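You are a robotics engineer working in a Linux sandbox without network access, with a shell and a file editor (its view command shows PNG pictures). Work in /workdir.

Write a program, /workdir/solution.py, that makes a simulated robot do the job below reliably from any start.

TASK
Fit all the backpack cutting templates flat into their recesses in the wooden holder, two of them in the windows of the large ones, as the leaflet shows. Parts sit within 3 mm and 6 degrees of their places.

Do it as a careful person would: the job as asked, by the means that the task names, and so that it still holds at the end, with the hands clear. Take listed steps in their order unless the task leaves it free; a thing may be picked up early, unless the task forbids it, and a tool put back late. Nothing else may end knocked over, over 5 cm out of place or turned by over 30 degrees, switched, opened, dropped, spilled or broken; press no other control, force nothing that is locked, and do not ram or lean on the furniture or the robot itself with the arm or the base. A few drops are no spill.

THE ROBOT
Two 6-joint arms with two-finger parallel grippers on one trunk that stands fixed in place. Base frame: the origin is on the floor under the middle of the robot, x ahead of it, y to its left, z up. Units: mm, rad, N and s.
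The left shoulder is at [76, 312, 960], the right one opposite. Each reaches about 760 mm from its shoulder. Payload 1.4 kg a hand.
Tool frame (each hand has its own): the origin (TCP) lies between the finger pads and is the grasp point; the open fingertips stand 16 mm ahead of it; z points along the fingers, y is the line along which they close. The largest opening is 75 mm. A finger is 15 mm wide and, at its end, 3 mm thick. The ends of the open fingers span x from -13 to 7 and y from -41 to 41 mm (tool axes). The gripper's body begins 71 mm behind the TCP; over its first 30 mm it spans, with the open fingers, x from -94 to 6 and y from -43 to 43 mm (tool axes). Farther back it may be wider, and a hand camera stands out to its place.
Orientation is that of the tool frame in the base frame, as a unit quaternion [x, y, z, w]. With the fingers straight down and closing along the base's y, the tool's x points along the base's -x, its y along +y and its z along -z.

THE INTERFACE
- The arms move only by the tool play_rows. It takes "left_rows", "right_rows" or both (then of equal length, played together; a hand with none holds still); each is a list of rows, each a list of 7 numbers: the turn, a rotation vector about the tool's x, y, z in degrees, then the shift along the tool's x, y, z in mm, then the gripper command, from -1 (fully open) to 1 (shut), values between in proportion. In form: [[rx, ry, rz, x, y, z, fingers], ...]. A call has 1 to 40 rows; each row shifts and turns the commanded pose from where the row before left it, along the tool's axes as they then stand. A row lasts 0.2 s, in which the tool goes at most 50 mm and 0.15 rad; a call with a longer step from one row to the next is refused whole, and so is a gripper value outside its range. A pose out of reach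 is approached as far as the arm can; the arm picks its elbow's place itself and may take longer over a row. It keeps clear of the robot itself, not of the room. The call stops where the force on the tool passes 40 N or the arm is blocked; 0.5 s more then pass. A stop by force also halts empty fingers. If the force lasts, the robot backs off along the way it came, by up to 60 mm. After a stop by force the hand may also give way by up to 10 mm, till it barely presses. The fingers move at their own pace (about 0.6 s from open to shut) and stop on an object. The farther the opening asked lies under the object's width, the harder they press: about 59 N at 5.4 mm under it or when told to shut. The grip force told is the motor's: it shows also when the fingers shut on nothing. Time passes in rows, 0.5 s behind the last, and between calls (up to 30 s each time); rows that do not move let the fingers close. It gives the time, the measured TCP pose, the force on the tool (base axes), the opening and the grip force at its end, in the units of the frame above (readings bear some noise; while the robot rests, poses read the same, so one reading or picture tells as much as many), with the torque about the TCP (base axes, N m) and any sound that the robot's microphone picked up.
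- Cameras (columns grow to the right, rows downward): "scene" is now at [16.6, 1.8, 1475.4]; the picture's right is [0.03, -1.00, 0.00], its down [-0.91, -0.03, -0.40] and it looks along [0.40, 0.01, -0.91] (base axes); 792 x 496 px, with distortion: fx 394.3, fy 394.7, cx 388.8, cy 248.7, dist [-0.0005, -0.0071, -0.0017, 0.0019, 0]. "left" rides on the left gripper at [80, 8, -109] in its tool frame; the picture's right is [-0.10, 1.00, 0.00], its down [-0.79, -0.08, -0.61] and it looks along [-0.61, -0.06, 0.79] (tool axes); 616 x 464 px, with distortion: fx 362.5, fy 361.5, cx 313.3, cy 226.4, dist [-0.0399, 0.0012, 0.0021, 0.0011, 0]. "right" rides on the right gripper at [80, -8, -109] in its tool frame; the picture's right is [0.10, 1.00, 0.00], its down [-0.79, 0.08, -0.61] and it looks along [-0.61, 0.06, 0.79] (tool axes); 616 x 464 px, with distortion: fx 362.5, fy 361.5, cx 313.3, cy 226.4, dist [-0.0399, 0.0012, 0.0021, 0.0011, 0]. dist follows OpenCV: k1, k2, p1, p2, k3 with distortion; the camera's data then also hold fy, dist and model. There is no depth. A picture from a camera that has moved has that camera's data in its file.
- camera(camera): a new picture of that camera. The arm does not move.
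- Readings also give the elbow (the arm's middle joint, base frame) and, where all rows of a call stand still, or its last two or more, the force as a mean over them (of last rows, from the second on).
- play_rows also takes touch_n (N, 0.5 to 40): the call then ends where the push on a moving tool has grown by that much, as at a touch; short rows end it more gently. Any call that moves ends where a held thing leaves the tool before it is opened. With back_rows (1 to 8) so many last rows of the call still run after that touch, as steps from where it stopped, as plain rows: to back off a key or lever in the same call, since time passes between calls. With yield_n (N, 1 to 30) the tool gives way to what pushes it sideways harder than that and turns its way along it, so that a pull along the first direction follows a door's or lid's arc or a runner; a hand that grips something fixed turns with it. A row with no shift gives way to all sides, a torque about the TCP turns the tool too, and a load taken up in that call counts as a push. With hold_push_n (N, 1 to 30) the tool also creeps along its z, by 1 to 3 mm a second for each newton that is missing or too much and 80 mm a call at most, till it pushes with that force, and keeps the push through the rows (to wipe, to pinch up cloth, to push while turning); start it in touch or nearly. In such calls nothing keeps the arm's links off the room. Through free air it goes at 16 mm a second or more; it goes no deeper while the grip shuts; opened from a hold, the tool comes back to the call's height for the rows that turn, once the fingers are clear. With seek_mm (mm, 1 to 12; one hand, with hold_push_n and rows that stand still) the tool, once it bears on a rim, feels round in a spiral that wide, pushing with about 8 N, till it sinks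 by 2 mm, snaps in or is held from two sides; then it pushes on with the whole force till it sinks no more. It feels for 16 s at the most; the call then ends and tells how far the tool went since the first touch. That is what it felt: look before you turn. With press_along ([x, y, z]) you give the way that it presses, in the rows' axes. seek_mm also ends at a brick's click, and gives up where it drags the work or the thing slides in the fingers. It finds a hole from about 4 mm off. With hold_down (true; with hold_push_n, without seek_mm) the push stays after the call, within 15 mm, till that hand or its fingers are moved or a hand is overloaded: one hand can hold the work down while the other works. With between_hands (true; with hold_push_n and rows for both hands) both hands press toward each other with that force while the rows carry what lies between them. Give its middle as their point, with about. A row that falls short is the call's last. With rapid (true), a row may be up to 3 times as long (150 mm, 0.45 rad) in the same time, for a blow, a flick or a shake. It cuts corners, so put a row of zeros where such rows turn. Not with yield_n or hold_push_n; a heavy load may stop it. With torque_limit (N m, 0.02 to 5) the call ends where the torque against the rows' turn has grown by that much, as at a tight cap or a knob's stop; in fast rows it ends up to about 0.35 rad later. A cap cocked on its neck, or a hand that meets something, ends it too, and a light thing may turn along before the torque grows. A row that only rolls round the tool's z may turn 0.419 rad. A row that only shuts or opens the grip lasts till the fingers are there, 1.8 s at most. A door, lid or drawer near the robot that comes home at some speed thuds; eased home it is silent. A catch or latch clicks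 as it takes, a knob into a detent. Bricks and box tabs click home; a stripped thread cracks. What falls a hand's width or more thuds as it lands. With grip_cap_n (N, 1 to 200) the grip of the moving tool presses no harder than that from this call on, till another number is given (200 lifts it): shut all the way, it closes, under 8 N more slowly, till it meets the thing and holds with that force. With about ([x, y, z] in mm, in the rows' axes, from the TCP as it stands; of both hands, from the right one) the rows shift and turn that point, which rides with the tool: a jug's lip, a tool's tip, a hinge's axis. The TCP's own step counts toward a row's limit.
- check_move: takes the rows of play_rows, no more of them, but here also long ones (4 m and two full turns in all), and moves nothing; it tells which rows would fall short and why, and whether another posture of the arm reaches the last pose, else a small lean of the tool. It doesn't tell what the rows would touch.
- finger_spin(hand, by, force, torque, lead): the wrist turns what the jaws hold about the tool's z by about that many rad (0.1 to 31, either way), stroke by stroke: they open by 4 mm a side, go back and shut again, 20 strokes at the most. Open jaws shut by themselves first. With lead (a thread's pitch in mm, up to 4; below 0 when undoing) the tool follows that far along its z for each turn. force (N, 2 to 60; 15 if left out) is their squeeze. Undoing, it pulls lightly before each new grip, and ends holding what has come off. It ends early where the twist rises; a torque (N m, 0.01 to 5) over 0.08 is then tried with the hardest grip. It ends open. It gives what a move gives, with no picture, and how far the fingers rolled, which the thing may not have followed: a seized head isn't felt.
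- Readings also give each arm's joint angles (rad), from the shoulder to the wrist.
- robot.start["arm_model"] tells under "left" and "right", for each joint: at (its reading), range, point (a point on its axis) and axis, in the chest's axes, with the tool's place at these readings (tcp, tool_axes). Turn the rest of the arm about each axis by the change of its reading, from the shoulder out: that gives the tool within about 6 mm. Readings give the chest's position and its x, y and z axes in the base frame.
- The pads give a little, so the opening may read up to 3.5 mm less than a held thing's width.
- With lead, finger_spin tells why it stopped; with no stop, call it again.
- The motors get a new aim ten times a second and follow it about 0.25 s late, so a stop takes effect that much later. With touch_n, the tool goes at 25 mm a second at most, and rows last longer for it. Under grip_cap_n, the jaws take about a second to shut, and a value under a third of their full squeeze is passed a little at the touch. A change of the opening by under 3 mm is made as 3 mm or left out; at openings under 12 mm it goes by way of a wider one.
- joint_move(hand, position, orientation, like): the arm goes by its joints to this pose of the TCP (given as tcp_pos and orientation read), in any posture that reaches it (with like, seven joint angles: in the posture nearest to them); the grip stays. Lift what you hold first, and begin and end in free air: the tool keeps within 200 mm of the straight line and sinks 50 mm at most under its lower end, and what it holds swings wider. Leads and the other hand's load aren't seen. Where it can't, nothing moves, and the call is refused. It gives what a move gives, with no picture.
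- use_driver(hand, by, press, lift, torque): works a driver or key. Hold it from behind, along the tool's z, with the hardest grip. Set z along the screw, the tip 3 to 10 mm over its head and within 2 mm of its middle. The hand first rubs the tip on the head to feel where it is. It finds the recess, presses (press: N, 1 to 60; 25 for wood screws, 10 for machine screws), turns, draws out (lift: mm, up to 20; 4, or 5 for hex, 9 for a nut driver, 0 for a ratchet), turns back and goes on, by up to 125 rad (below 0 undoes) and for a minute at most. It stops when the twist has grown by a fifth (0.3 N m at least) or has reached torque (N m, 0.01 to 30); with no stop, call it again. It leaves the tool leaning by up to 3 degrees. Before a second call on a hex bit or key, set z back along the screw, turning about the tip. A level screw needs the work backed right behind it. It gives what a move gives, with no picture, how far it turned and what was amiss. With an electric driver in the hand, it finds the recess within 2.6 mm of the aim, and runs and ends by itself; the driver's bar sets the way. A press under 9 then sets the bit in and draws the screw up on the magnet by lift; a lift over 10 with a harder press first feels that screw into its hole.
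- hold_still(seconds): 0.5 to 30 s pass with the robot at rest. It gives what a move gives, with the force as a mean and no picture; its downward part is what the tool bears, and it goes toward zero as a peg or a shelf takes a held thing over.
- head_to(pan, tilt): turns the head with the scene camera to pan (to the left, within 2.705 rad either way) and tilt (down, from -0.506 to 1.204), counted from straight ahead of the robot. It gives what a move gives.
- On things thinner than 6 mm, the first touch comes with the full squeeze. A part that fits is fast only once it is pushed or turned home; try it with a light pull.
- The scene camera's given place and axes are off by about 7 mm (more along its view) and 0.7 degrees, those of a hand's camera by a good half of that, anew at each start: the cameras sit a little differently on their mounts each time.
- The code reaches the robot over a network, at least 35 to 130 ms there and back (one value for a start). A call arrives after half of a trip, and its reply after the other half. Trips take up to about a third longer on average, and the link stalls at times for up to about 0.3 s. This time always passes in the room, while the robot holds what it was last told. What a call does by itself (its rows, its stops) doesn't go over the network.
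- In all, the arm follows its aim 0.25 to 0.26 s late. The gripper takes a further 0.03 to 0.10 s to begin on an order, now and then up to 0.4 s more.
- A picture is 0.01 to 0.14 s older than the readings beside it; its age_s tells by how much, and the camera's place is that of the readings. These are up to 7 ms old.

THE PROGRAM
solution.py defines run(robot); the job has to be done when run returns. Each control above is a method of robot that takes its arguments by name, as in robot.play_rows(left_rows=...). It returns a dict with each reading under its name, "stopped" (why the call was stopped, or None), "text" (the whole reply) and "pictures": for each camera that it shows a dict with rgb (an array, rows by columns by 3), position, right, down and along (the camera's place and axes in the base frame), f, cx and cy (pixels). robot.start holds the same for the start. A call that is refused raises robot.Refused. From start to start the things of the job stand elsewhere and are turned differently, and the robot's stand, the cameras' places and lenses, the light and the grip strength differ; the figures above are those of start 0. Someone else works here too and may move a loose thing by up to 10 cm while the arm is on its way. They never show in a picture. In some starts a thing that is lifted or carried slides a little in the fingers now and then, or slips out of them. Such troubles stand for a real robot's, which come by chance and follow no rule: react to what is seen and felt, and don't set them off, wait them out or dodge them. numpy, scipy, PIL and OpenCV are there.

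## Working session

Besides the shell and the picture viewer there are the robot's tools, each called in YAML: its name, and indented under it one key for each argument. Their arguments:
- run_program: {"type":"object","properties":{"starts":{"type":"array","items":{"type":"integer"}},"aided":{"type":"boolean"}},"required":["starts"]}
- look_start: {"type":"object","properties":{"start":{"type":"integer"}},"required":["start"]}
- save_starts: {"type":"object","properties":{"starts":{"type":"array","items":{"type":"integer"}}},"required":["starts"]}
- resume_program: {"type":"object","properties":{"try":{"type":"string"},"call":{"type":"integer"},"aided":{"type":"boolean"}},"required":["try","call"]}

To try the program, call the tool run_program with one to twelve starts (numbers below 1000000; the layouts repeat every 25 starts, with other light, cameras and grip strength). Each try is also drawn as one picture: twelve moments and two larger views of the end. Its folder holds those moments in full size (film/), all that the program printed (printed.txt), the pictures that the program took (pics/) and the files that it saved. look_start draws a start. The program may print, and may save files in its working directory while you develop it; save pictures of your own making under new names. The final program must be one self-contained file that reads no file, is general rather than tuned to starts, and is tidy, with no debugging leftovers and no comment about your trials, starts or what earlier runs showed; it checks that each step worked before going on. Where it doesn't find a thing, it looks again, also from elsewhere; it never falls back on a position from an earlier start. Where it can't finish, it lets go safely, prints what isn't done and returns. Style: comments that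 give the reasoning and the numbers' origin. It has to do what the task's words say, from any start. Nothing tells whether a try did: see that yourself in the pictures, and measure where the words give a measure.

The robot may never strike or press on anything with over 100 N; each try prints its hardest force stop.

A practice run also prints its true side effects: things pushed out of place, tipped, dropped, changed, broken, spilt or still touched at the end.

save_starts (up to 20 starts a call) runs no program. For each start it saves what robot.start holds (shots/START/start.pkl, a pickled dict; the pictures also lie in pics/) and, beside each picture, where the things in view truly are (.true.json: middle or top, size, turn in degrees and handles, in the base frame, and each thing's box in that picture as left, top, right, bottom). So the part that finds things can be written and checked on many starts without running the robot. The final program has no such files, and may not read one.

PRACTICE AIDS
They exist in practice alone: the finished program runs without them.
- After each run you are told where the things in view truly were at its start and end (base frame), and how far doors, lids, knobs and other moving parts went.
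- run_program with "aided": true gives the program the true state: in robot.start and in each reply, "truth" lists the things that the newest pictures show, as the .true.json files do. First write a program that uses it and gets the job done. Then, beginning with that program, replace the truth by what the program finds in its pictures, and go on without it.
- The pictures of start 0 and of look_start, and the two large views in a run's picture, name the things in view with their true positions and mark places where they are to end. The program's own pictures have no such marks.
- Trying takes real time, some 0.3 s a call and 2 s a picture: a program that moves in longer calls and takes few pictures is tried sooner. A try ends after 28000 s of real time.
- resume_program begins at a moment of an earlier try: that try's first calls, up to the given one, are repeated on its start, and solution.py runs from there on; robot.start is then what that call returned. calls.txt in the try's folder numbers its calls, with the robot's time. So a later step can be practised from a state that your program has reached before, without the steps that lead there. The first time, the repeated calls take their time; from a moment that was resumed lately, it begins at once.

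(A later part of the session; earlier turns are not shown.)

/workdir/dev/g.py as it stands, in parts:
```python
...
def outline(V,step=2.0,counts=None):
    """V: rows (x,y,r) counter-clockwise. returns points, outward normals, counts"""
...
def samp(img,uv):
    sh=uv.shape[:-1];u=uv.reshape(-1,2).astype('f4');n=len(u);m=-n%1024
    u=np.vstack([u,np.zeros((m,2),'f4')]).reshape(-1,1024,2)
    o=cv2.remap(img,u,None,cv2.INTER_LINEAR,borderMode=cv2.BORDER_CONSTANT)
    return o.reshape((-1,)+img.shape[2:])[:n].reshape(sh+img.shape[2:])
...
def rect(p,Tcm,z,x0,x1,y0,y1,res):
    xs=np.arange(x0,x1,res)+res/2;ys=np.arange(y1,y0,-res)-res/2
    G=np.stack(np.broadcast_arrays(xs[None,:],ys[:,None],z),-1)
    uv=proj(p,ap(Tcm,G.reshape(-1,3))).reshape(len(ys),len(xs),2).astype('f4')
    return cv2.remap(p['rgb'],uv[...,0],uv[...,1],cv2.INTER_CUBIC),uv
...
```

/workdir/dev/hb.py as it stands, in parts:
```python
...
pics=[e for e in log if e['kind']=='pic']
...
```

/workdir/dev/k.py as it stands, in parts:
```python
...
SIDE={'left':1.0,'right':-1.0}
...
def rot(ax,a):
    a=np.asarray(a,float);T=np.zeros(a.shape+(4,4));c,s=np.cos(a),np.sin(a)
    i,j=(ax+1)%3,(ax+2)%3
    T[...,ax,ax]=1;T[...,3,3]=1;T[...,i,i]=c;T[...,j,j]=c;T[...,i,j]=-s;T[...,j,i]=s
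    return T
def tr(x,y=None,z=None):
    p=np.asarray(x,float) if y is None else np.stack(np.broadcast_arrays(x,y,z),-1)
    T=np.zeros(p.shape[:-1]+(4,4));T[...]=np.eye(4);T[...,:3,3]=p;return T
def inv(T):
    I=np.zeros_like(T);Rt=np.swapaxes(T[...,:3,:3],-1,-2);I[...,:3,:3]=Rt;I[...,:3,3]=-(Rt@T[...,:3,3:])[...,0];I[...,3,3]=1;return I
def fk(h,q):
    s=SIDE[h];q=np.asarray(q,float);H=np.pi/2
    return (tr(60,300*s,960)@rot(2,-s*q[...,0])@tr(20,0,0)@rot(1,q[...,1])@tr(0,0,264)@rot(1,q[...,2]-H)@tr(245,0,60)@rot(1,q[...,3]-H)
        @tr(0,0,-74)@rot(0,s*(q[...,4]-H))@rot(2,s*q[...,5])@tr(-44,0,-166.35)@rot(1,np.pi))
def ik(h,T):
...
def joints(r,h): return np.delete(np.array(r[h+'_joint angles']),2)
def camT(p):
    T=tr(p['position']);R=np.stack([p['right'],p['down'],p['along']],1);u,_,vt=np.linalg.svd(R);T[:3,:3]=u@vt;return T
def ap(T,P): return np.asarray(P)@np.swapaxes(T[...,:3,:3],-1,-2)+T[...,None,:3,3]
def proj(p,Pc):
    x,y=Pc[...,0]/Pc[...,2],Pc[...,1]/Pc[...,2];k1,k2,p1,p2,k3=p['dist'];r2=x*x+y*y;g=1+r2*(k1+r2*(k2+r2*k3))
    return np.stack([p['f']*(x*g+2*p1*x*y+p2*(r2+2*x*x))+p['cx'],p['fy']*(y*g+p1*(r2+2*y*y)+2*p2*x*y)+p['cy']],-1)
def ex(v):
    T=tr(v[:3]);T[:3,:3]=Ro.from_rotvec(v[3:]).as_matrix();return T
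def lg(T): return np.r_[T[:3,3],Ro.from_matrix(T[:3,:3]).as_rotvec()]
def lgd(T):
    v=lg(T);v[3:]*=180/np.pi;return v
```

```bash
cd /workdir; cat > dev/t4.py <<'E'
from g import *
from scipy.optimize import least_squares
R,use=pickle.load(open('v/holder.pkl','rb'))
TH=tr(432,-90,786)@rot(2,-np.pi/2)
for h in SIDE:
    U=[e for e in use if e['c']==h]
    Tg=[camT(e['p']) for e in U];Tt=[TH@inv(e['T']) for e in U];q=[joints(e['r'],h) for e in U];qc=[ik(h,e['cmd'][h])[0] for e in U]
    C=ex(np.mean([lg(inv(fk(h,a))@b) for a,b in zip(q,Tg)],0));print(lgd(C))
    def err(x): return np.array([lgd(inv(fk(h,a+np.radians(x[:6]))@C@ex(x[6:12]*[1,1,1,.0175,.0175,.0175]))@b) for a,b in zip(q,Tt)])
    s=least_squares(lambda x:np.r_[(err(x)/[1,1,1,.3,.3,.3]).ravel(),x/([3]*6+[4]*3+[.5]*3)],np.zeros(12))
    print(h,s.x)
    for a,b,c in zip(err(s.x),q,Tt): print(a,np.degrees(b).round(0),np.degrees(ik(h,c@inv(C@ex(s.x[6:12]*[1,1,1,.0175,.0175,.0175])))[0]-b))
E
python3 dev/t4.py
```

```text
[  80.19    7.69 -108.44  -28.39  -31.39   91.84]
left [ 1.11 -4.66  6.95 -7.54  0.59  1.44 -3.77  0.23  6.59 -0.02  0.18  0.26]
[ 0.7   0.81 -0.33  0.03  0.28  0.09] [ 30.  39.  77.  62.  80. -59.] [ 1.11 -4.64  6.72 -7.58  0.74  1.58]
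[ 0.69  1.46 -2.14 -0.17 -0.12 -0.05] [26. 30. 93. 49. 86. 81.] [ 1.11 -5.21  7.12 -7.33  0.73  1.42]
[ 1.69  1.03 -0.16 -0.47  0.   -0.03] [27. 34. 92. 43. 84. 41.] [ 0.87 -5.11  7.37 -7.87  0.79  1.26]
[-1.34  0.78  2.51  0.12  0.09  0.02] [ 43.  37.  77.  55.  86. -16.] [ 1.4  -4.12  6.35 -7.42  0.78  1.75]
[-2.12 -2.86  0.75  0.08 -0.01  0.15] [ 31.  50.  65.  62.  79. -55.] [ 1.15 -5.14  8.47 -8.62  0.71  1.36]
[ 0.55  3.69  0.43  0.3  -0.12 -0.  ] [ 38.  35.  85.  47.  96. -36.] [ 1.39 -4.19  5.72 -6.46  0.8   1.66]
[0.22 2.84 2.   0.3  0.03 0.18] [ 43.  37.  81.  47.  89. -33.] [ 1.44 -4.04  5.8  -6.86  0.99  1.62]
[-0.63 -7.73 -2.65 -0.18 -0.08 -0.27] [ 25.  53.  58.  68.  90. -25.] [ 0.64 -6.3  10.56 -9.57  0.26  1.13]
[  80.12   -8.1  -109.29  -30.51  -27.72   81.18]
right [ 1.09 -1.02  1.81 -2.37  2.52  4.39  3.22  4.03 -2.7  -0.05  0.03  0.04]
[ 1.3   1.77  0.12  0.04 -0.05  0.31] [ 14.  17. 113.  36.  84. 105.] [ 0.82 -1.13  1.77 -2.36  2.44  4.41]
[-0.57  0.48  0.29 -0.    0.15  0.03] [ 15.  17. 114.  36.  86. 116.] [ 1.04 -1.17  2.06 -2.59  2.56  4.27]
[-1.08 -0.08 -0.03 -0.05  0.33 -0.01] [ 15.  17. 114.  36.  86. 116.] [ 1.17 -1.2   2.1  -2.69  2.69  4.27]
[-0.8   0.16 -0.15  0.08 -0.07  0.08] [ 21.  19. 103.  47.  95.  71.] [ 1.02 -1.2   2.08 -2.44  2.43  4.43]
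[-0.7   0.46 -1.76  0.11  0.2  -0.09] [  8.  13. 117.  45.  77. 116.] [ 1.17 -1.26  1.73 -2.21  2.47  4.3 ]
[-1.23 -1.13 -0.12 -0.35  0.03  0.15] [26. 23. 90. 45. 74. 84.] [ 1.24 -1.42  2.48 -2.83  2.91  4.67]
[-0.73 -0.91 -0.25 -0.14 -0.27 -0.05] [28. 26. 81. 50. 80. 59.] [ 1.15 -1.23  2.22 -2.44  2.79  4.56]
[ 0.91  0.36 -0.34  0.12 -0.02 -0.12] [15. 23. 95. 45. 77. -6.] [ 1.26 -1.05  1.74 -2.19  2.68  4.45]
[ 1.85  0.45 -0.45  0.17 -0.02 -0.17] [ 38.  19.  98.  37. 104.  22.] [ 1.39 -0.74  1.36 -1.9   2.7   4.61]
[ 2.7  -0.26  0.98  0.3   0.03 -0.3 ] [ 37.  31.  83.  36.  84. -11.] [ 1.56 -0.76  1.65 -2.23  2.99  4.52]
[ 0.54  2.73  2.28  0.12  0.21 -0.05] [ 31.  15. 117.  21.  89. -33.] [ 1.55 -0.58  1.   -1.82  2.68  4.62]
[ 1.8   0.54 -0.85  0.05 -0.16 -0.14] [  3.  12. 124.  27.  74. 108.] [ 0.95 -0.83  1.19 -1.72  2.37  4.2 ]
[-0.59  0.55 -0.21 -0.16 -0.11  0.1 ] [ 15.  22. 103.  39.  78.  25.] [ 0.94 -1.18  1.9  -2.42  2.56  4.41]
[ 0.5  -0.37 -0.28 -0.06  0.1  -0.11] [ 14.  23. 102.  39.  78.  25.] [ 1.23 -1.1   1.88 -2.45  2.57  4.38]
[-1.07  0.37  0.48 -0.06 -0.16  0.05] [ 15.  23. 103.  39.  78.  25.] [ 0.89 -0.99  1.83 -2.4   2.57  4.33]
[-1.19  0.33  0.14 -0.1  -0.17  0.08] [ 15.  23. 102.  39.  78.  25.] [ 0.87 -1.1   1.94 -2.44  2.57  4.35]
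[ 0.35 -0.72 -0.21  0.1   0.04 -0.16] [ 15.  23. 103.  39.  78.  25.] [ 1.24 -0.99  1.86 -2.35  2.58  4.36]
[-0.52  0.27 -0.03 -0.05 -0.11 -0.  ] [ 15.  23. 103.  39.  78.  25.] [ 1.   -1.06  1.83 -2.34  2.59  4.36]
[-0.44  0.37  0.14 -0.12 -0.08 -0.  ] [ 15.  23. 103.  39.  78.  25.] [ 1.   -1.06  1.81 -2.39  2.6   4.36]
[-0.85 -5.12  0.1  -0.02  0.13  0.42] [  3.  43.  78.  59.  90. -47.] [ 0.53 -1.02  2.55 -2.87  2.25  4.09]
```

```bash
cd /workdir; cat > dev/t5.py <<'E'
from g import *
import glob
def en(f,box,sc=3):
    im=cv2.imread(f)[::-1,::-1];x0,y0,x1,y1=box
    im=cv2.resize(im[y0:y1,x0:x1],None,fx=sc,fy=sc,interpolation=cv2.INTER_CUBIC)
    im=(255*(im/255.)**0.55).astype('u1')
    for x in range(x0//50*50+50,x1,50): cv2.line(im,((x-x0)*sc,0),((x-x0)*sc,8),(0,0,255));cv2.putText(im,str(x),((x-x0)*sc,20),0,.4,(0,0,255))
    for y in range(y0//50*50+50,y1,50): cv2.line(im,(0,(y-y0)*sc),(8,(y-y0)*sc),(0,0,255));cv2.putText(im,str(y),(10,(y-y0)*sc),0,.4,(0,0,255))
    return im
cv2.imwrite('v/a.png',np.vstack([en('v/e2/43_right_holder.png',(0,0,616,320)),en('v/e2/08_right_g1.png',(0,0,616,320))]))
E
python3 dev/t5.py
```

```text
(no output)
```

View /workdir/v/a.png

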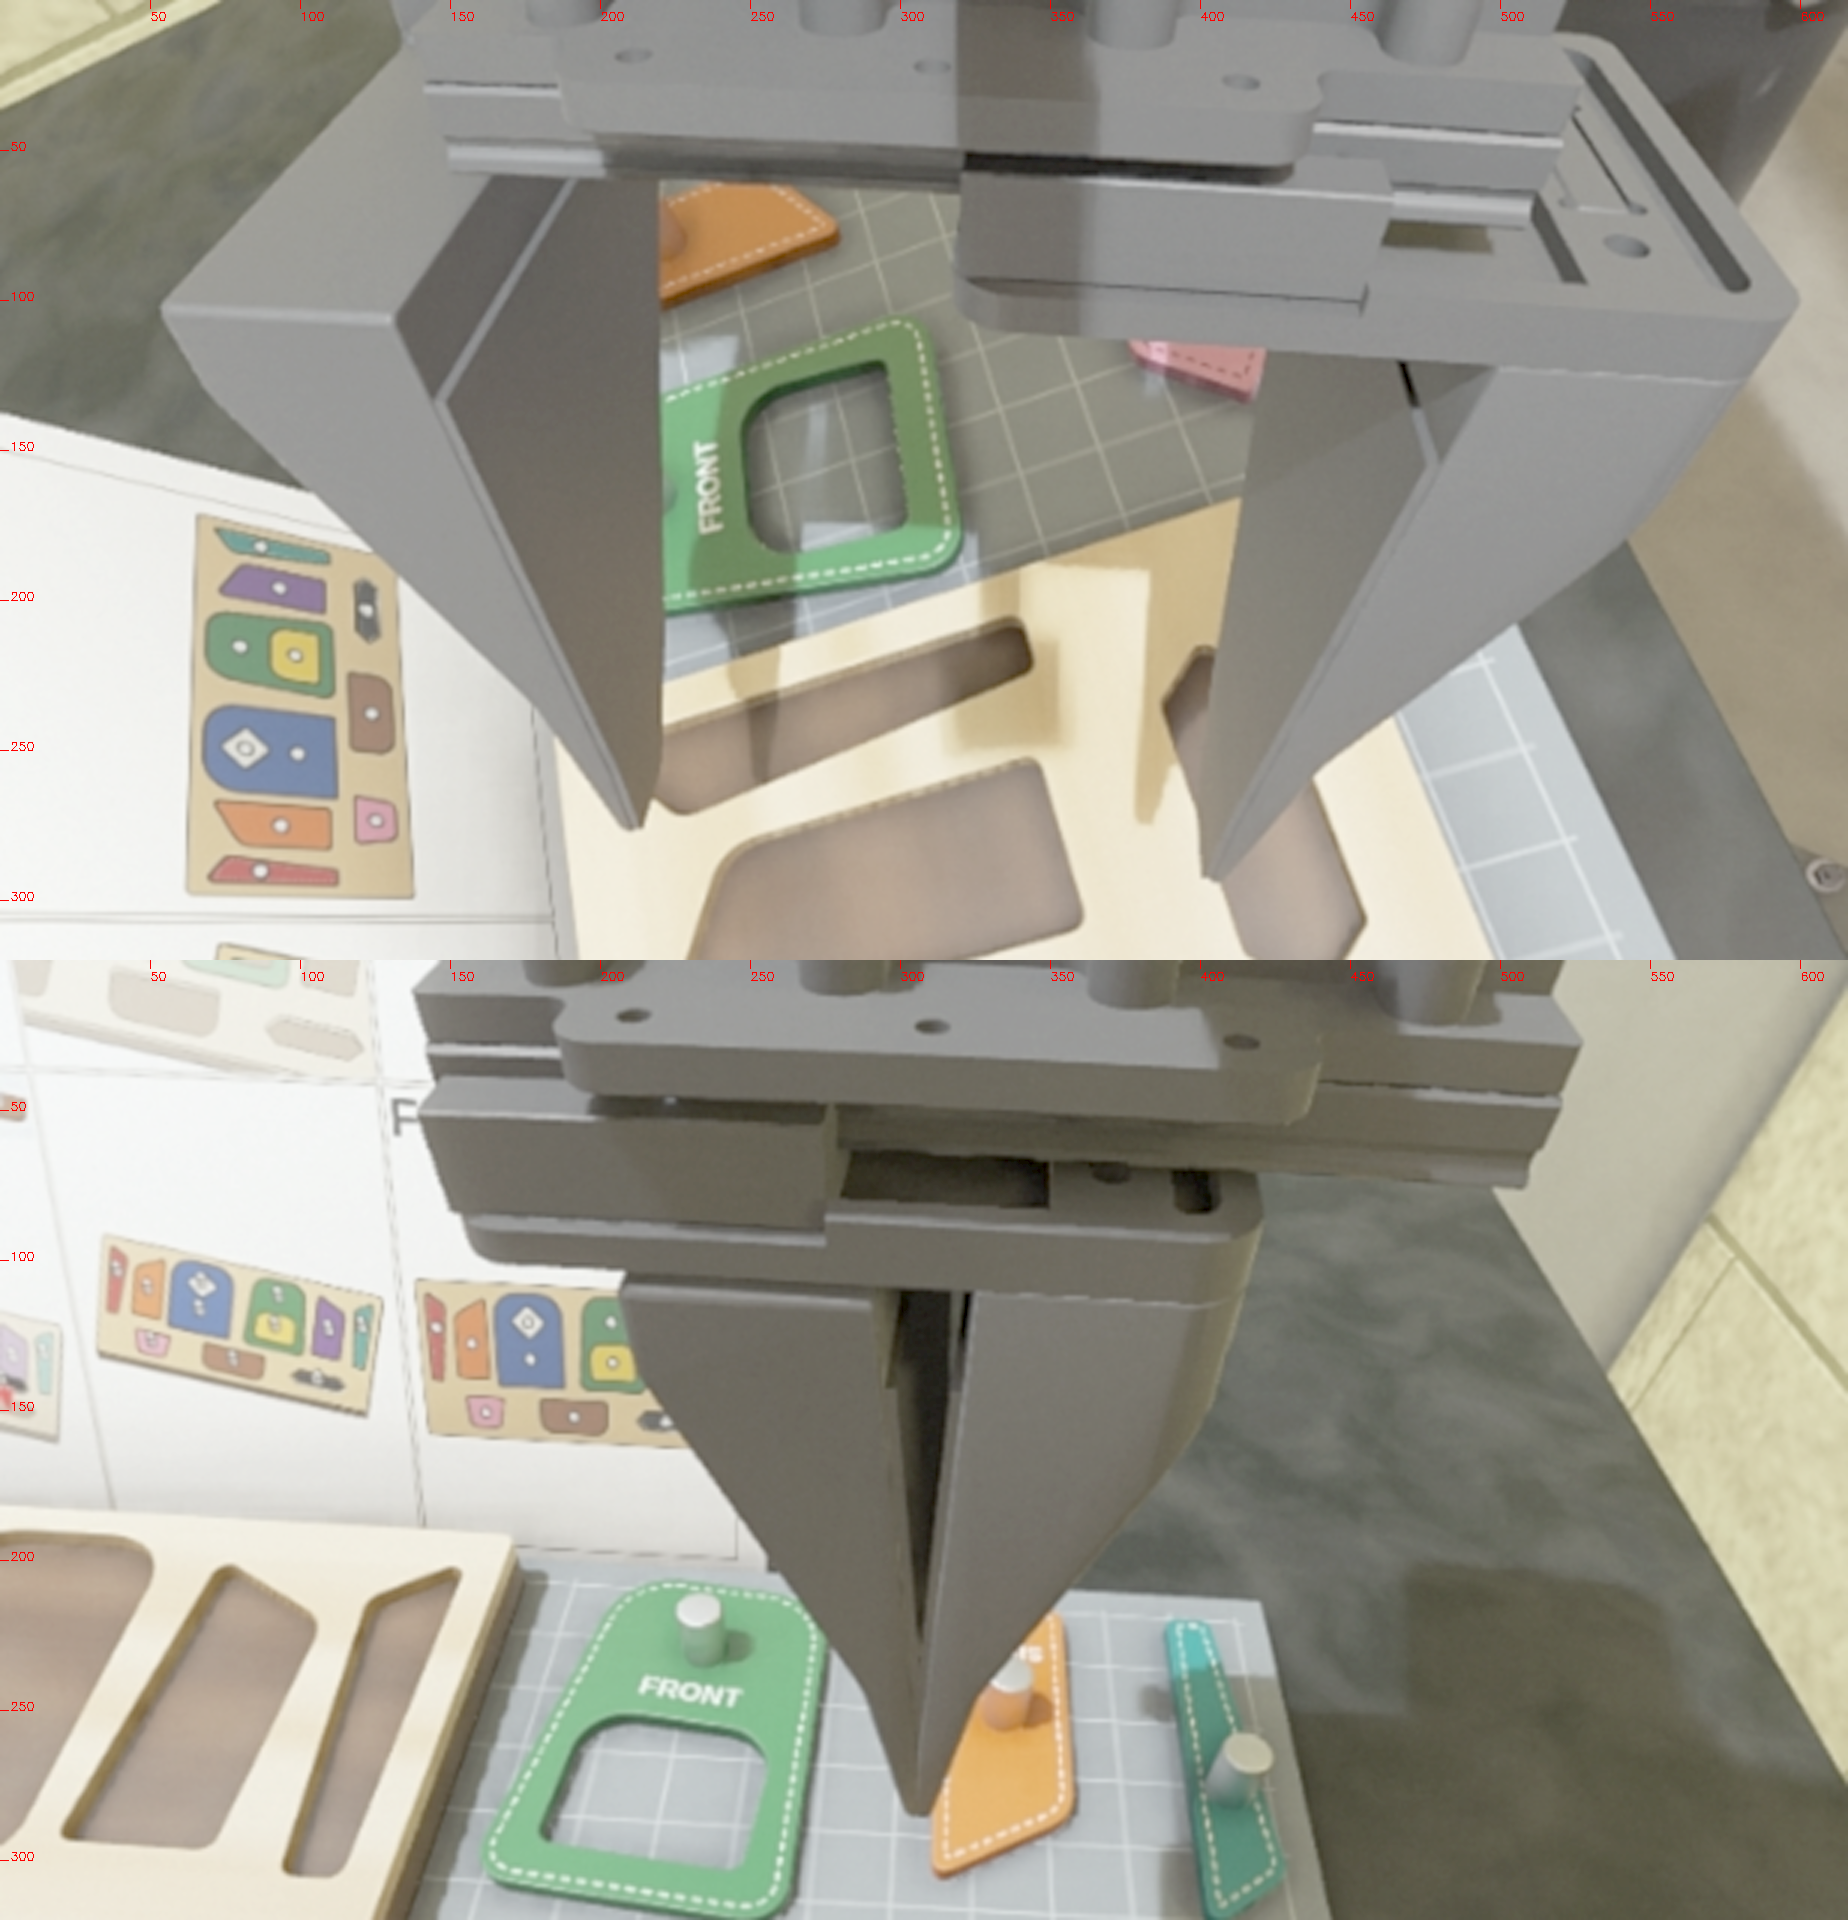

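```bash
cd /workdir; cat > dev/t6.py <<'E'
from hb import *
X={'left':[1.11,-4.66,6.95,-7.54,0.59,1.44,-3.77,0.23,6.59,-0.02,0.18,0.26],'right':[1.09,-1.02,1.81,-2.37,2.52,4.39,3.22,4.03,-2.7,-0.05,0.03,0.04]}
C={'left':[80.19,7.69,-108.44,-28.39,-31.39,91.84],'right':[80.12,-8.1,-109.29,-30.51,-27.72,81.18]}
k=np.array([1,1,1,.01745,.01745,.01745])
TB=tr(418,-90,768)@rot(2,-np.pi/2)
def cam0(e):
    h=e['c'];x=np.array(X[h]);return fk(h,joints(e['r'],h)+np.radians(x[:6]))@ex(C[h]*k)@ex(x[6:]*k)
if __name__=='__main__':
  ims=[]
  for i,(x0,x1) in [(5,(170,420)),(16,(170,420)),(14,(170,420)),(0,(-420,-170)),(28,(-420,-170)),(30,(-420,-170))]:
    e=pics[i];im,_=rect(e['p'],inv(cam0(e))@TB,0,x0,x1,-125,125,0.4)
    for x in range(-400,401,20):
        for y in range(-100,101,20): cv2.circle(im,(int((x-x0)/.4),int((125-y)/.4)),2,(255,0,0),-1)
    ims.append(im[:,:,::-1])
  cv2.imwrite('v/a.png',np.vstack([np.hstack(ims[:3]),np.hstack(ims[3:])]))
E
python3 dev/t6.py
```

```text
(no output)
```

View /workdir/v/a.png

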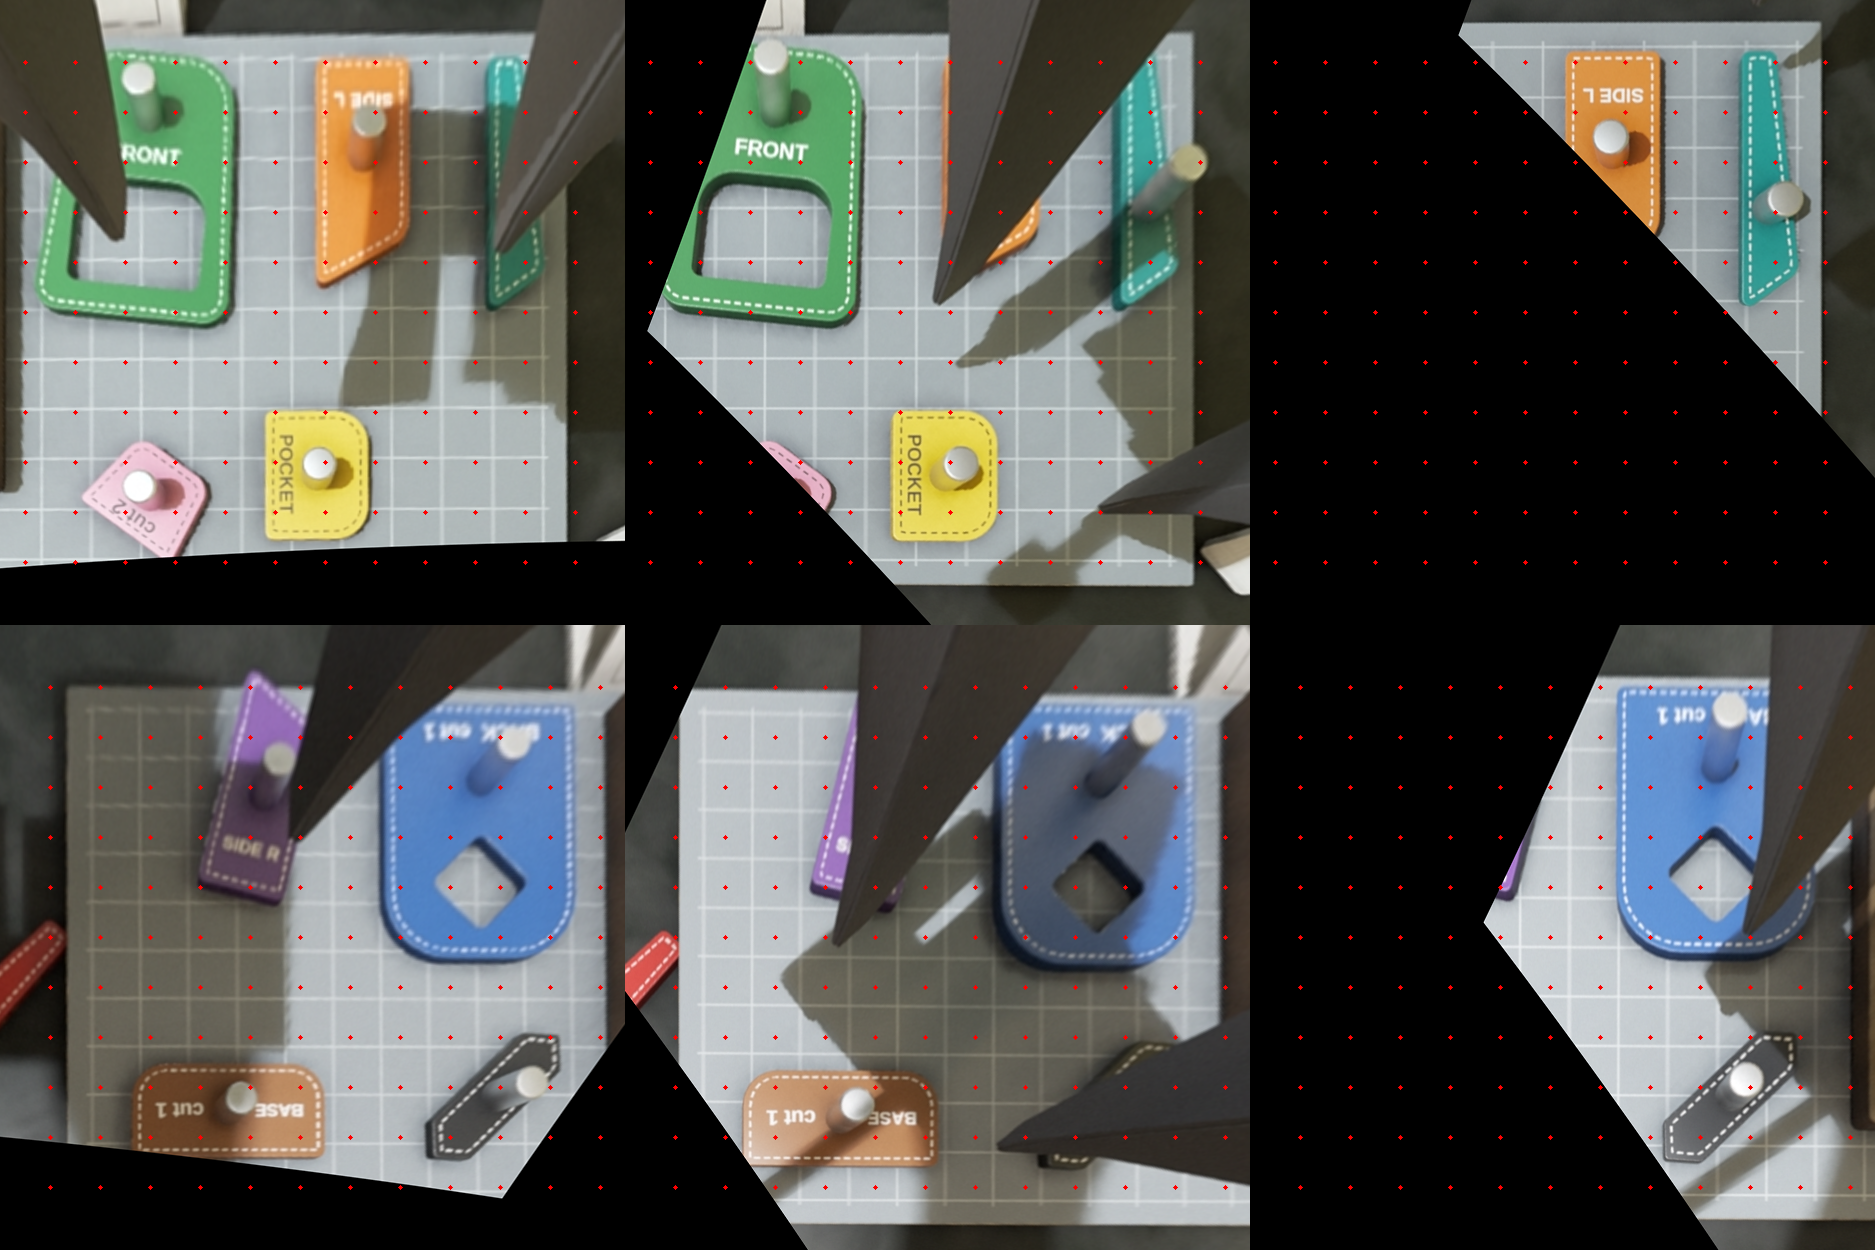

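```bash
cd /workdir; cat > dev/f.py <<'E'
from g import *
STEP,ANY,LIGHT,DARK=0,1,2,3
class View:
    def __init__(s,p,free=None):
        s.p=p;s.im=np.log(cv2.GaussianBlur(p['rgb'].astype('f4'),(0,0),0.6)+30)
        s.free=np.ones(s.im.shape[:2],'f4') if free is None else free
def exb(v):
    T=tr(v[...,:3]);T[...,:3,:3]=Ro.from_rotvec(v[...,3:]).as_matrix();return T
def lgb(T): return np.concatenate([T[...,:3,3],Ro.from_matrix(T[...,:3,:3]).as_rotvec()],-1)
def look(v,T,F,R):
    P,D,kind,w=F(inv(T)[:,:3,3])
    Pc=ap(T,P);good=(Pc[...,2]>20)&(np.abs(Pc[...,:2]).max(-1)<1.3*Pc[...,2]);Pc[~good]=(0,0,100)
    uv=proj(v.p,Pc);t=proj(v.p,Pc+0.1*D@np.swapaxes(T[:,:3,:3],1,2))-uv;t/=np.linalg.norm(t,axis=-1,keepdims=True)+1e-9
    n=np.stack([-t[...,1],t[...,0]],-1)
    w=w*good*(samp(v.free,uv+2*n)>.99)*(samp(v.free,uv-2*n)>.99)
    s=np.arange(-R-3,R+4.);xy=uv[...,None,:]+n[...,None,:]*s[:,None];pr=samp(v.im,xy);L=pr.mean(-1)
    r=np.zeros(L.shape[:2]+(len(s)-4,),'f4')
    k=kind==STEP;r[:,k]=L[:,k,3:-1]-L[:,k,1:-3]
    k=kind==ANY;r[:,k]=np.sqrt(((pr[:,k,3:-1]-pr[:,k,1:-3])**2).mean(-1))
    for kk,sg in((LIGHT,1),(DARK,-1)):
        k=kind==kk;a=sg*(L[:,k,2:-2]-L[:,k,:-4]);b=sg*(L[:,k,2:-2]-L[:,k,4:]);r[:,k]=np.clip((a+b)/2,None,3*np.maximum(np.minimum(a,b),0)+0.03)
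    s=s[2:-2];c=r[...,1:-1];peak=(c>=r[...,:-2])&(c>r[...,2:])&(samp(v.free,xy[...,3:-3,:])>.99)
    q=np.clip(c,0,None)*peak;q=q/(q+0.06)*np.exp(-0.5*(s[1:-1]/R)**2);i=q.argmax(-1)[...,None]
    a,b,c=[np.take_along_axis(r,i+k,-1)[...,0] for k in range(3)]
    d=s[1+i[...,0]]+np.clip(0.5*(a-c)/np.minimum(a-2*b+c,-1e-6),-.5,.5);st=np.clip((b-0.012)/0.04,0,1)*(q.max(-1)>0)
    g=np.concatenate([n,-(n*Pc[...,:2]).sum(-1,keepdims=True)/Pc[...,2:]],-1)*v.p['f']/Pc[...,2:];g=g@T[:,:3,:3]
    J=np.concatenate([g,np.cross(P,g)],-1)
    return dict(d=d,st=st,w=w,J=J,uv=uv,n=n,kind=kind,P=np.broadcast_to(P,Pc.shape))
def fit(v,T,F,Rs,sig,T0=None):
    T0=T if T0 is None else T0;I=np.diag(1/np.square(sig))
    for R in Rs:
        m=look(v,T,F,R);J,d=m['J'],m['d'];x=np.zeros((len(T),6));off=lgb(inv(T0)@T);sc=0.25*R
        for it in range(4):
            W=m['w']*m['st']/(1+((d-(J@x[...,None])[...,0])/sc)**2)**2/sc**2*0.5;A=np.swapaxes(J*W[...,None],1,2)
            x=np.linalg.solve(A@J+I,A@d[...,None]-(off@I)[...,None])[...,0]
        T=T@exb(x)
    m=look(v,T,F,2);hit=m['w']*m['st']*np.exp(-0.5*(m['d']/0.7)**2)
    return T,hit.sum(1)/(m['w'].sum(1)+5),m
def z3(P,z): return np.c_[P,np.full(len(P),z)]
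def tang(N): return np.c_[-N[:,1],N[:,0],np.zeros(len(N))]
def boardF(step=10):
    P=[];D=[];K=[]
    for x in range(-390,391,20):
        for y in np.arange(-95,96,step): P.append((x,y,0));D.append((0,1,0));K.append(LIGHT)
    for y in range(-100,101,20):
        for x in np.arange(-385,386,step): P.append((x,y,0));D.append((1,0,0));K.append(LIGHT)
    p,n,_=outline([(-400,-110,.1),(400,-110,.1),(400,110,.1),(-400,110,.1)],2.5)
    P=np.vstack([P,z3(p,0)]);D=np.vstack([D,tang(n)]);K=np.r_[K,[ANY]*len(p)]
    k=~((abs(P[:,0])<190)&(P[:,1]>-85));return P[k],D[k],K[k]
def draw(v,m,b=0,sc=2):
    im=cv2.resize(v.p['rgb'],None,fx=sc,fy=sc,interpolation=cv2.INTER_CUBIC)
    for uv,w,st,d in zip(m['uv'][b],m['w'][b],m['st'][b],m['d'][b]):
        if w>0: cv2.circle(im,tuple(((uv+.5)*sc*16-8).astype(int)),16,(0,255,0) if st>.5 and abs(d)<1 else (255,0,0),-1,cv2.LINE_AA,4)
    return im[::-1,::-1,::-1].copy()
E
cat > dev/t7.py <<'E'
from t6 import *
from f import *
P,D,K=boardF()
out=[]
for i,e in enumerate(pics[:32]):
    if i in(1,2,3,4,6,7,8,9): continue
    v=View(e['p'],masks[e['c']]);T0=inv(cam0(e))@TB
    Pc=ap(T0,P);k=(Pc[:,2]>30)&(abs(Pc[:,:2]).max(1)<1.2*Pc[:,2])&(Pc[:,2]<350)
    F=lambda c:(P[k],D[k],K[k],np.ones(k.sum()))
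    c0=np.median(P[k],0);G=tr(c0);F=lambda c:(P[k]-c0,D[k],K[k],np.ones(k.sum()))
    Ts=np.array([T0@G@tr(a,b,0) for a in(-14,-7,0,7,14) for b in (-14,-7,0,7,14)])
    T,sc,m=fit(v,Ts,F,[10,10,8,6,4,3,2,2],[20,20,10,.05,.05,.05]);b=sc.argmax();e['T']=T[b]@inv(G)
    print(i,e['c'],sc[b].round(2),lgd(inv(cam0(e))@TB@inv(e['T'])),lgd(inv(T0@G)@T[b]))
    out.append(draw(v,m,b,1))
cv2.imwrite('v/a.png',np.vstack([np.hstack(out[i:i+3]) for i in (0,6,15,21)]))
pickle.dump([e for e in pics[:32] if 'T' in e],open('v/grid.pkl','wb'))
E
time python3 dev/t7.py
```

```text
0 left 0.66 [ 9.57  2.04 -5.4  -0.68 -0.51 -0.33] [ 6.64 -1.03 -7.97 -0.62  0.66  0.13]
5 right 0.72 [-3.76 -2.26 -0.83 -0.17  0.05  0.18] [-3.39  1.44  0.28 -0.16 -0.16  0.1 ]
10 right 0.7 [-6.25 -0.59  2.75  0.05  0.03  0.34] [-4.66  3.83  2.77 -0.15 -0.19  0.24]
11 right 0.67 [-0.   -6.05 -0.12 -0.33 -0.02  0.37] [-2.61  2.46  3.09 -0.05 -0.4   0.3 ]
12 right 0.69 [-5.83 -2.15  2.17  0.12  0.24  0.04] [-3.1   4.12  3.15 -0.07 -0.23 -0.12]
13 right 0.65 [-0.55 -6.17 -0.84 -0.44 -0.27  0.25] [-3.78  1.32  2.42 -0.33 -0.31  0.35]
14 right 0.71 [ 0.97 -0.75 -7.87  0.36 -1.84 -0.6 ] [ 1.31  8.25 -4.86  1.54  0.98  0.74]
15 right 0.71 [-0.37 -7.89 -0.5  -0.25  0.12  0.44] [-4.28  3.49  3.2   0.12 -0.42  0.28]
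16 right 0.75 [-4.74  0.22  2.61 -0.15  0.44  0.1 ] [-3.74  0.89  1.18 -0.39 -0.17 -0.21]
17 right 0.75 [-2.2  -2.94 -0.96 -0.39 -0.27  0.21] [-3.3  -1.31  0.17 -0.32 -0.25  0.31]
18 right 0.71 [-2.75  0.69  2.36 -0.12  0.34  0.  ] [-2.69 -0.57  1.   -0.27 -0.1  -0.22]
19 right 0.74 [-1.33 -2.35  0.28 -0.27 -0.22  0.28] [-2.01 -0.76  1.22 -0.18 -0.21  0.35]
20 right 0.86 [-6.83 -0.19  3.47 -0.25  0.41  0.14] [-5.58  2.42  1.32 -0.46 -0.09 -0.16]
21 right 0.79 [-2.54 -7.4  -0.56 -0.71 -0.2   0.18] [-5.68 -0.31  1.   -0.49 -0.53  0.25]
22 left 0.47 [-12.42   9.38   7.75   1.48   0.68  -0.76] [-14.54   4.63   0.5    0.83  -1.15  -1.11]
23 left 0.67 [ 7.6  -0.34 -0.7   0.17 -0.49 -0.1 ] [ 3.57  4.69  0.92 -0.19  0.42  0.25]
24 left 0.64 [ 1.71 -8.87 -3.79 -0.34 -0.11 -0.37] [ 7.37  3.64  2.16  0.06  0.48 -0.18]
25 left 0.74 [10.37  0.25  0.83  0.21 -0.43 -0.03] [ 6.69  6.12  1.25 -0.09  0.39  0.27]
26 left 0.61 [ 6.19 -2.23 -4.6  -0.43 -0.24 -0.03] [ 5.93 -1.89 -4.21 -0.07  0.46  0.16]
27 left 0.82 [12.57  5.1   2.97 -0.18 -1.   -0.47] [10.91  2.47 -2.69 -0.87  0.64  0.31]
28 left 0.72 [ 4.98  2.73 -2.13 -0.51 -0.01 -0.29] [ 0.98 -4.98 -4.84 -0.14  0.54 -0.18]
29 left 0.64 [ 4.25  7.37 -1.18 -0.03 -0.68 -0.13] [ 4.71 -1.68 -6.34 -0.45  0.4   0.35]
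30 left 0.72 [ 0.78  3.24  0.92 -0.31  0.12 -0.22] [-2.64 -2.85 -1.9  -0.13  0.3  -0.23]
31 left 0.66 [-0.79  2.04 -3.08 -0.03 -0.4   0.02] [-1.74 -1.34 -3.8  -0.24  0.18  0.27]
real	0m6.232s
user	0m6.588s
sys	0m0.395s
```

```bash
cd /workdir; cat > dev/t8.py <<'E'
from g import *
from scipy.optimize import least_squares
R,use=pickle.load(open('v/holder.pkl','rb'));grid=pickle.load(open('v/grid.pkl','rb'))
TH=tr(432,-90,786)@rot(2,-np.pi/2);TB=tr(418,-90,768)@rot(2,-np.pi/2)
for e in use: e['W']=TH@inv(e['T'])
for e in grid: e['W']=TB@inv(e['T'])
del grid[14],grid[6]
k=np.array([1,1,1,.01745,.01745,.01745])
for h in SIDE:
    U=[e for e in use+grid if e['c']==h]
    Tg=[camT(e['p']) for e in U];Tt=np.array([e['W'] for e in U]);q=np.array([joints(e['r'],h) for e in U])
    C=ex(np.mean([lg(inv(fk(h,a))@b) for a,b in zip(q,Tg)],0));B=tr(60,300*SIDE[h],960)
    def model(x):
        a=q[:,1];b=a+q[:,2];c=b+q[:,3]
        dq=x[:6]+x[18:24]*(q-[0,.5,1.5,1,1.57,0])
        dq[:,1]+=x[24]*(np.sin(a)-.5)+x[25]*(np.sin(b-.24)-.9);dq[:,2]+=x[26]*(np.sin(b-.24)-.9)
        return B@ex(x[12:18]*k)@inv(B)@fk(h,q+np.radians(dq))@C@ex(x[6:12]*k)
    def err(x): return np.array([lgd(a) for a in inv(model(x))@Tt])
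    for name,sig in [('off',[4]*6+[4]*3+[.4]*3+[1e-3]*15),('base',[4]*6+[4]*3+[.4]*3+[10]*3+[2]*3+[1e-3]*9),('gain',[4]*6+[4]*3+[.4]*3+[1e-3]*6+[2]*6+[1e-3]*3),('sag',[4]*6+[4]*3+[.4]*3+[1e-3]*12+[3]*3),('all',[4]*6+[4]*3+[.4]*3+[10]*3+[2]*3+[2]*9)]:
        s=least_squares(lambda x:np.r_[(err(x)/[1,1,1,.2,.2,.2]).ravel(),x/sig],np.zeros(27),x_scale=sig)
        print(h,name,err(s.x).std(0),'\n  ',s.x[np.array(sig)>.01])
E
python3 dev/t8.py
```

```text
left off [4.22 3.76 2.5  0.27 0.27 0.16] 
   [ 0.85 -4.78  7.28 -7.86  0.44  1.08 -2.02  1.73  5.65 -0.04  0.08  0.11]
left base [0.54 0.96 0.51 0.15 0.16 0.17] 
   [ -0.09   0.23   0.63  -5.45   0.02   0.2   -1.79   1.63   3.41  -0.09   0.07   0.1  -21.12   0.18  -0.93   0.05  -0.88   0.02]
left gain [2.34 1.99 1.97 0.27 0.51 0.26] 
   [ 0.34 -5.59  6.75 -6.75  0.33  1.06 -1.45 -3.41 10.32  0.01  0.2   0.19  1.46  0.42 -1.95 -2.21 -1.79 -0.34]
left sag [3.74 2.95 2.34 0.28 0.34 0.25] 
   [ 0.86 -5.71  6.98 -6.96  0.37  1.07 -1.63 -1.36 10.18 -0.01  0.19  0.18  2.49 -1.81  4.42]
left all [0.48 0.65 0.54 0.1  0.11 0.12] 
   [ -0.01  -0.09   0.42  -5.02  -0.     0.16  -1.64   0.29   5.57  -0.09   0.09   0.12 -21.62   0.06  -1.01   0.05  -0.8    0.    -0.38   0.11  -0.56  -0.64  -0.97  -0.09
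  -0.09   0.36  -0.57]
right off [2.22 1.81 1.29 0.16 0.2  0.16] 
   [ 0.74 -1.31  1.54 -1.79  2.28  4.14  3.    0.83 -0.35 -0.15  0.01 -0.02]
right base [0.71 0.77 0.45 0.14 0.17 0.15] 
   [ 0.63  0.8  -0.45 -1.51  2.29  4.22  2.85  2.16 -0.19 -0.11  0.03 -0.   -8.51 -1.11  1.36 -0.02 -0.45  0.16]
right gain [1.41 0.93 0.72 0.15 0.26 0.2 ] 
   [ 0.68 -1.77  1.64 -1.52  2.28  4.14  2.9  -0.46  2.63 -0.19 -0.01 -0.03  0.68  0.68 -0.77 -1.36 -0.53 -0.02]
right sag [2.15 1.43 0.94 0.19 0.22 0.16] 
   [ 0.74 -1.52  1.44 -1.42  2.27  4.14  2.94 -0.18  1.49 -0.21 -0.03 -0.05  1.09 -0.87  2.04]
right all [0.71 0.69 0.41 0.11 0.14 0.14] 
   [ 0.6   0.44 -0.66 -1.09  2.21  4.2   2.86  1.26  0.99 -0.11  0.03 -0.   -8.42 -0.9   0.05 -0.06 -0.38  0.15 -0.12  0.28 -0.17 -0.6  -0.38 -0.08  0.09 -0.16  0.51]
```

```bash
cd /workdir; cat > dev/t9.py <<'E'
from t6 import *
from f import *
grid=pickle.load(open('v/grid.pkl','rb'));del grid[14],grid[6]
LS=[(-11,-50,3),(2,-50,3),(11,34,3),(-11,50,3)];LG=[(-18,-45,3),(18,-45,3),(18,45,3),(-18,24.5,8)]
SH={'back':[(-39,-52,3),(39,-52,3),(39,52,26),(-39,52,26)],'front panel':[(-39,-52,10),(39,-52,10),(31,52,20),(-31,52,20)],'left gusset':LG,'right gusset':mir(LG),'left strap':LS,'right strap':mir(LS),
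'bag':[(-39,-19,14),(39,-19,14),(39,19,3),(-39,19,3)],'side':[(-17,-17,8),(17,-17,8),(22,17,2),(-22,17,2)],'handle':[(-26,-11,2),(26,-11,2),(36,0,2),(26,11,2),(-26,11,2),(-36,0,2)],'front pocket':[(-25,-20,3),(25,-20,3),(25,20,14),(-25,20,14)]}
truth={}
for e in pics:
    for t in e['truth']: truth[t['name']]=t
out=[];res={}
for name,V in SH.items():
    t=[t for n,t in truth.items() if n.startswith(name)][0]
    p,n,_=outline(V,1.);W=tr(*t['centre'][:2],t['centre'][2]-12)@rot(2,np.radians(t['yaw']))@tr(0,-(p[:,1].max()+p[:,1].min())/2,0)
    def F(c):
        side=((c[:,None,:2]-p)*n).sum(-1)>0
        P=np.concatenate([np.broadcast_to(p,side.shape+(2,)),np.where(side,0,6.)[...,None]],-1)
        return P,tang(n),np.full(len(p),ANY),np.ones(side.shape)
    c=[]
    for e in grid:
        v=View(e['p'],masks[e['c']]);T0=e['T']@inv(TB)@W
        m=look(v,T0[None],F,2)
        if m['w'].mean()<0.7: continue
        T,sc,m=fit(v,T0[None],F,[4,3,2,2],[2,2,.01,1e-4,1e-4,.03]);c.append((np.linalg.norm(T[0,:3,3])/m['w'].mean(),e,T[0],sc[0]))
    c.sort(key=lambda x:x[0]);res[name]=[(e,T) for d,e,T,s in c]
    print(name,[(round(d),s.round(2),lg(inv(W)@TB@inv(e['T'])@T)[:2].round(1)) for d,e,T,s in c])
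    im,_=rect(c[0][1]['p'],c[0][2],6,-42,42,-55,55,.2)
    for q in p: cv2.circle(im,(int((q[0]+42)*5),int((55-q[1])*5)),1,(255,0,0),-1)
    for x in range(-40,41,10):
        for y in range(-50,51,10): cv2.circle(im,((x+42)*5,(55-y)*5),1,(0,0,0),-1)
    out.append(im[:,:,::-1])
cv2.imwrite('v/a.png',np.vstack([np.hstack(out[:4]),np.hstack(out[4:8]),np.hstack(out[8:]+[out[0]*0]*2)]))
pickle.dump((SH,res),open('v/parts.pkl','wb'))
E
time python3 dev/t9.py
```

```text
back [(201, np.float64(0.73), array([-0. , -0.4])), (262, np.float64(0.68), array([-0.5, -0.1])), (317, np.float64(0.69), array([-0.1, -0.6])), (444, np.float64(0.91), array([-0.5, -0.7]))]
front panel [(209, np.float64(0.65), array([-0.4,  0.6])), (229, np.float64(0.72), array([-0.5,  0.1])), (302, np.float64(0.62), array([-0.4,  0. ])), (401, np.float64(0.81), array([-1. ,  0.4]))]
left gusset [(184, np.float64(0.78), array([-0. , -0.2])), (189, np.float64(0.59), array([-0. , -0.2])), (266, np.float64(0.66), array([ 0. , -0.3])), (300, np.float64(0.87), array([ 0. , -0.3])), (310, np.float64(0.68), array([-0.5, -0.1]))]
right gusset [(174, np.float64(0.71), array([-0.3,  0. ])), (176, np.float64(0.76), array([-0.5,  0.3])), (259, np.float64(0.77), array([0.8, 0.7])), (284, np.float64(0.7), array([-1.2,  0.6]))]
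left strap [(178, np.float64(0.63), array([ 0.3, -0.3])), (203, np.float64(0.77), array([-0.1, -0.6])), (275, np.float64(0.57), array([ 0.1, -0.5]))]
right strap [(183, np.float64(0.49), array([-0.3, -0.2])), (232, np.float64(0.57), array([-0.1,  0.7])), (233, np.float64(0.74), array([-0.6, -0.2])), (257, np.float64(0.68), array([-0.3,  0.9])), (306, np.float64(0.7), array([-0.6, -0.1])), (346, np.float64(0.73), array([-0.6, -0.6]))]
bag [(174, np.float64(0.68), array([-0., -0.])), (184, np.float64(0.69), array([0.2, 0. ])), (349, np.float64(0.77), array([0.4, 0. ]))]
side [(178, np.float64(0.69), array([ 0.3, -0.2])), (185, np.float64(0.83), array([0.3, 0.2])), (282, np.float64(0.73), array([0. , 0.1]))]
handle [(173, np.float64(0.74), array([-0.3, -0. ])), (178, np.float64(0.42), array([0. , 0.2])), (295, np.float64(0.59), array([-0.6,  0.1]))]
front pocket [(178, np.float64(0.66), array([0.1, 0.1])), (183, np.float64(0.71), array([-0. , -0.1])), (250, np.float64(0.78), array([-0.1, -0.3])), (672, np.float64(0.67), array([-0.9, -0.4]))]
real	0m1.528s
user	0m2.296s
sys	0m0.159s
```

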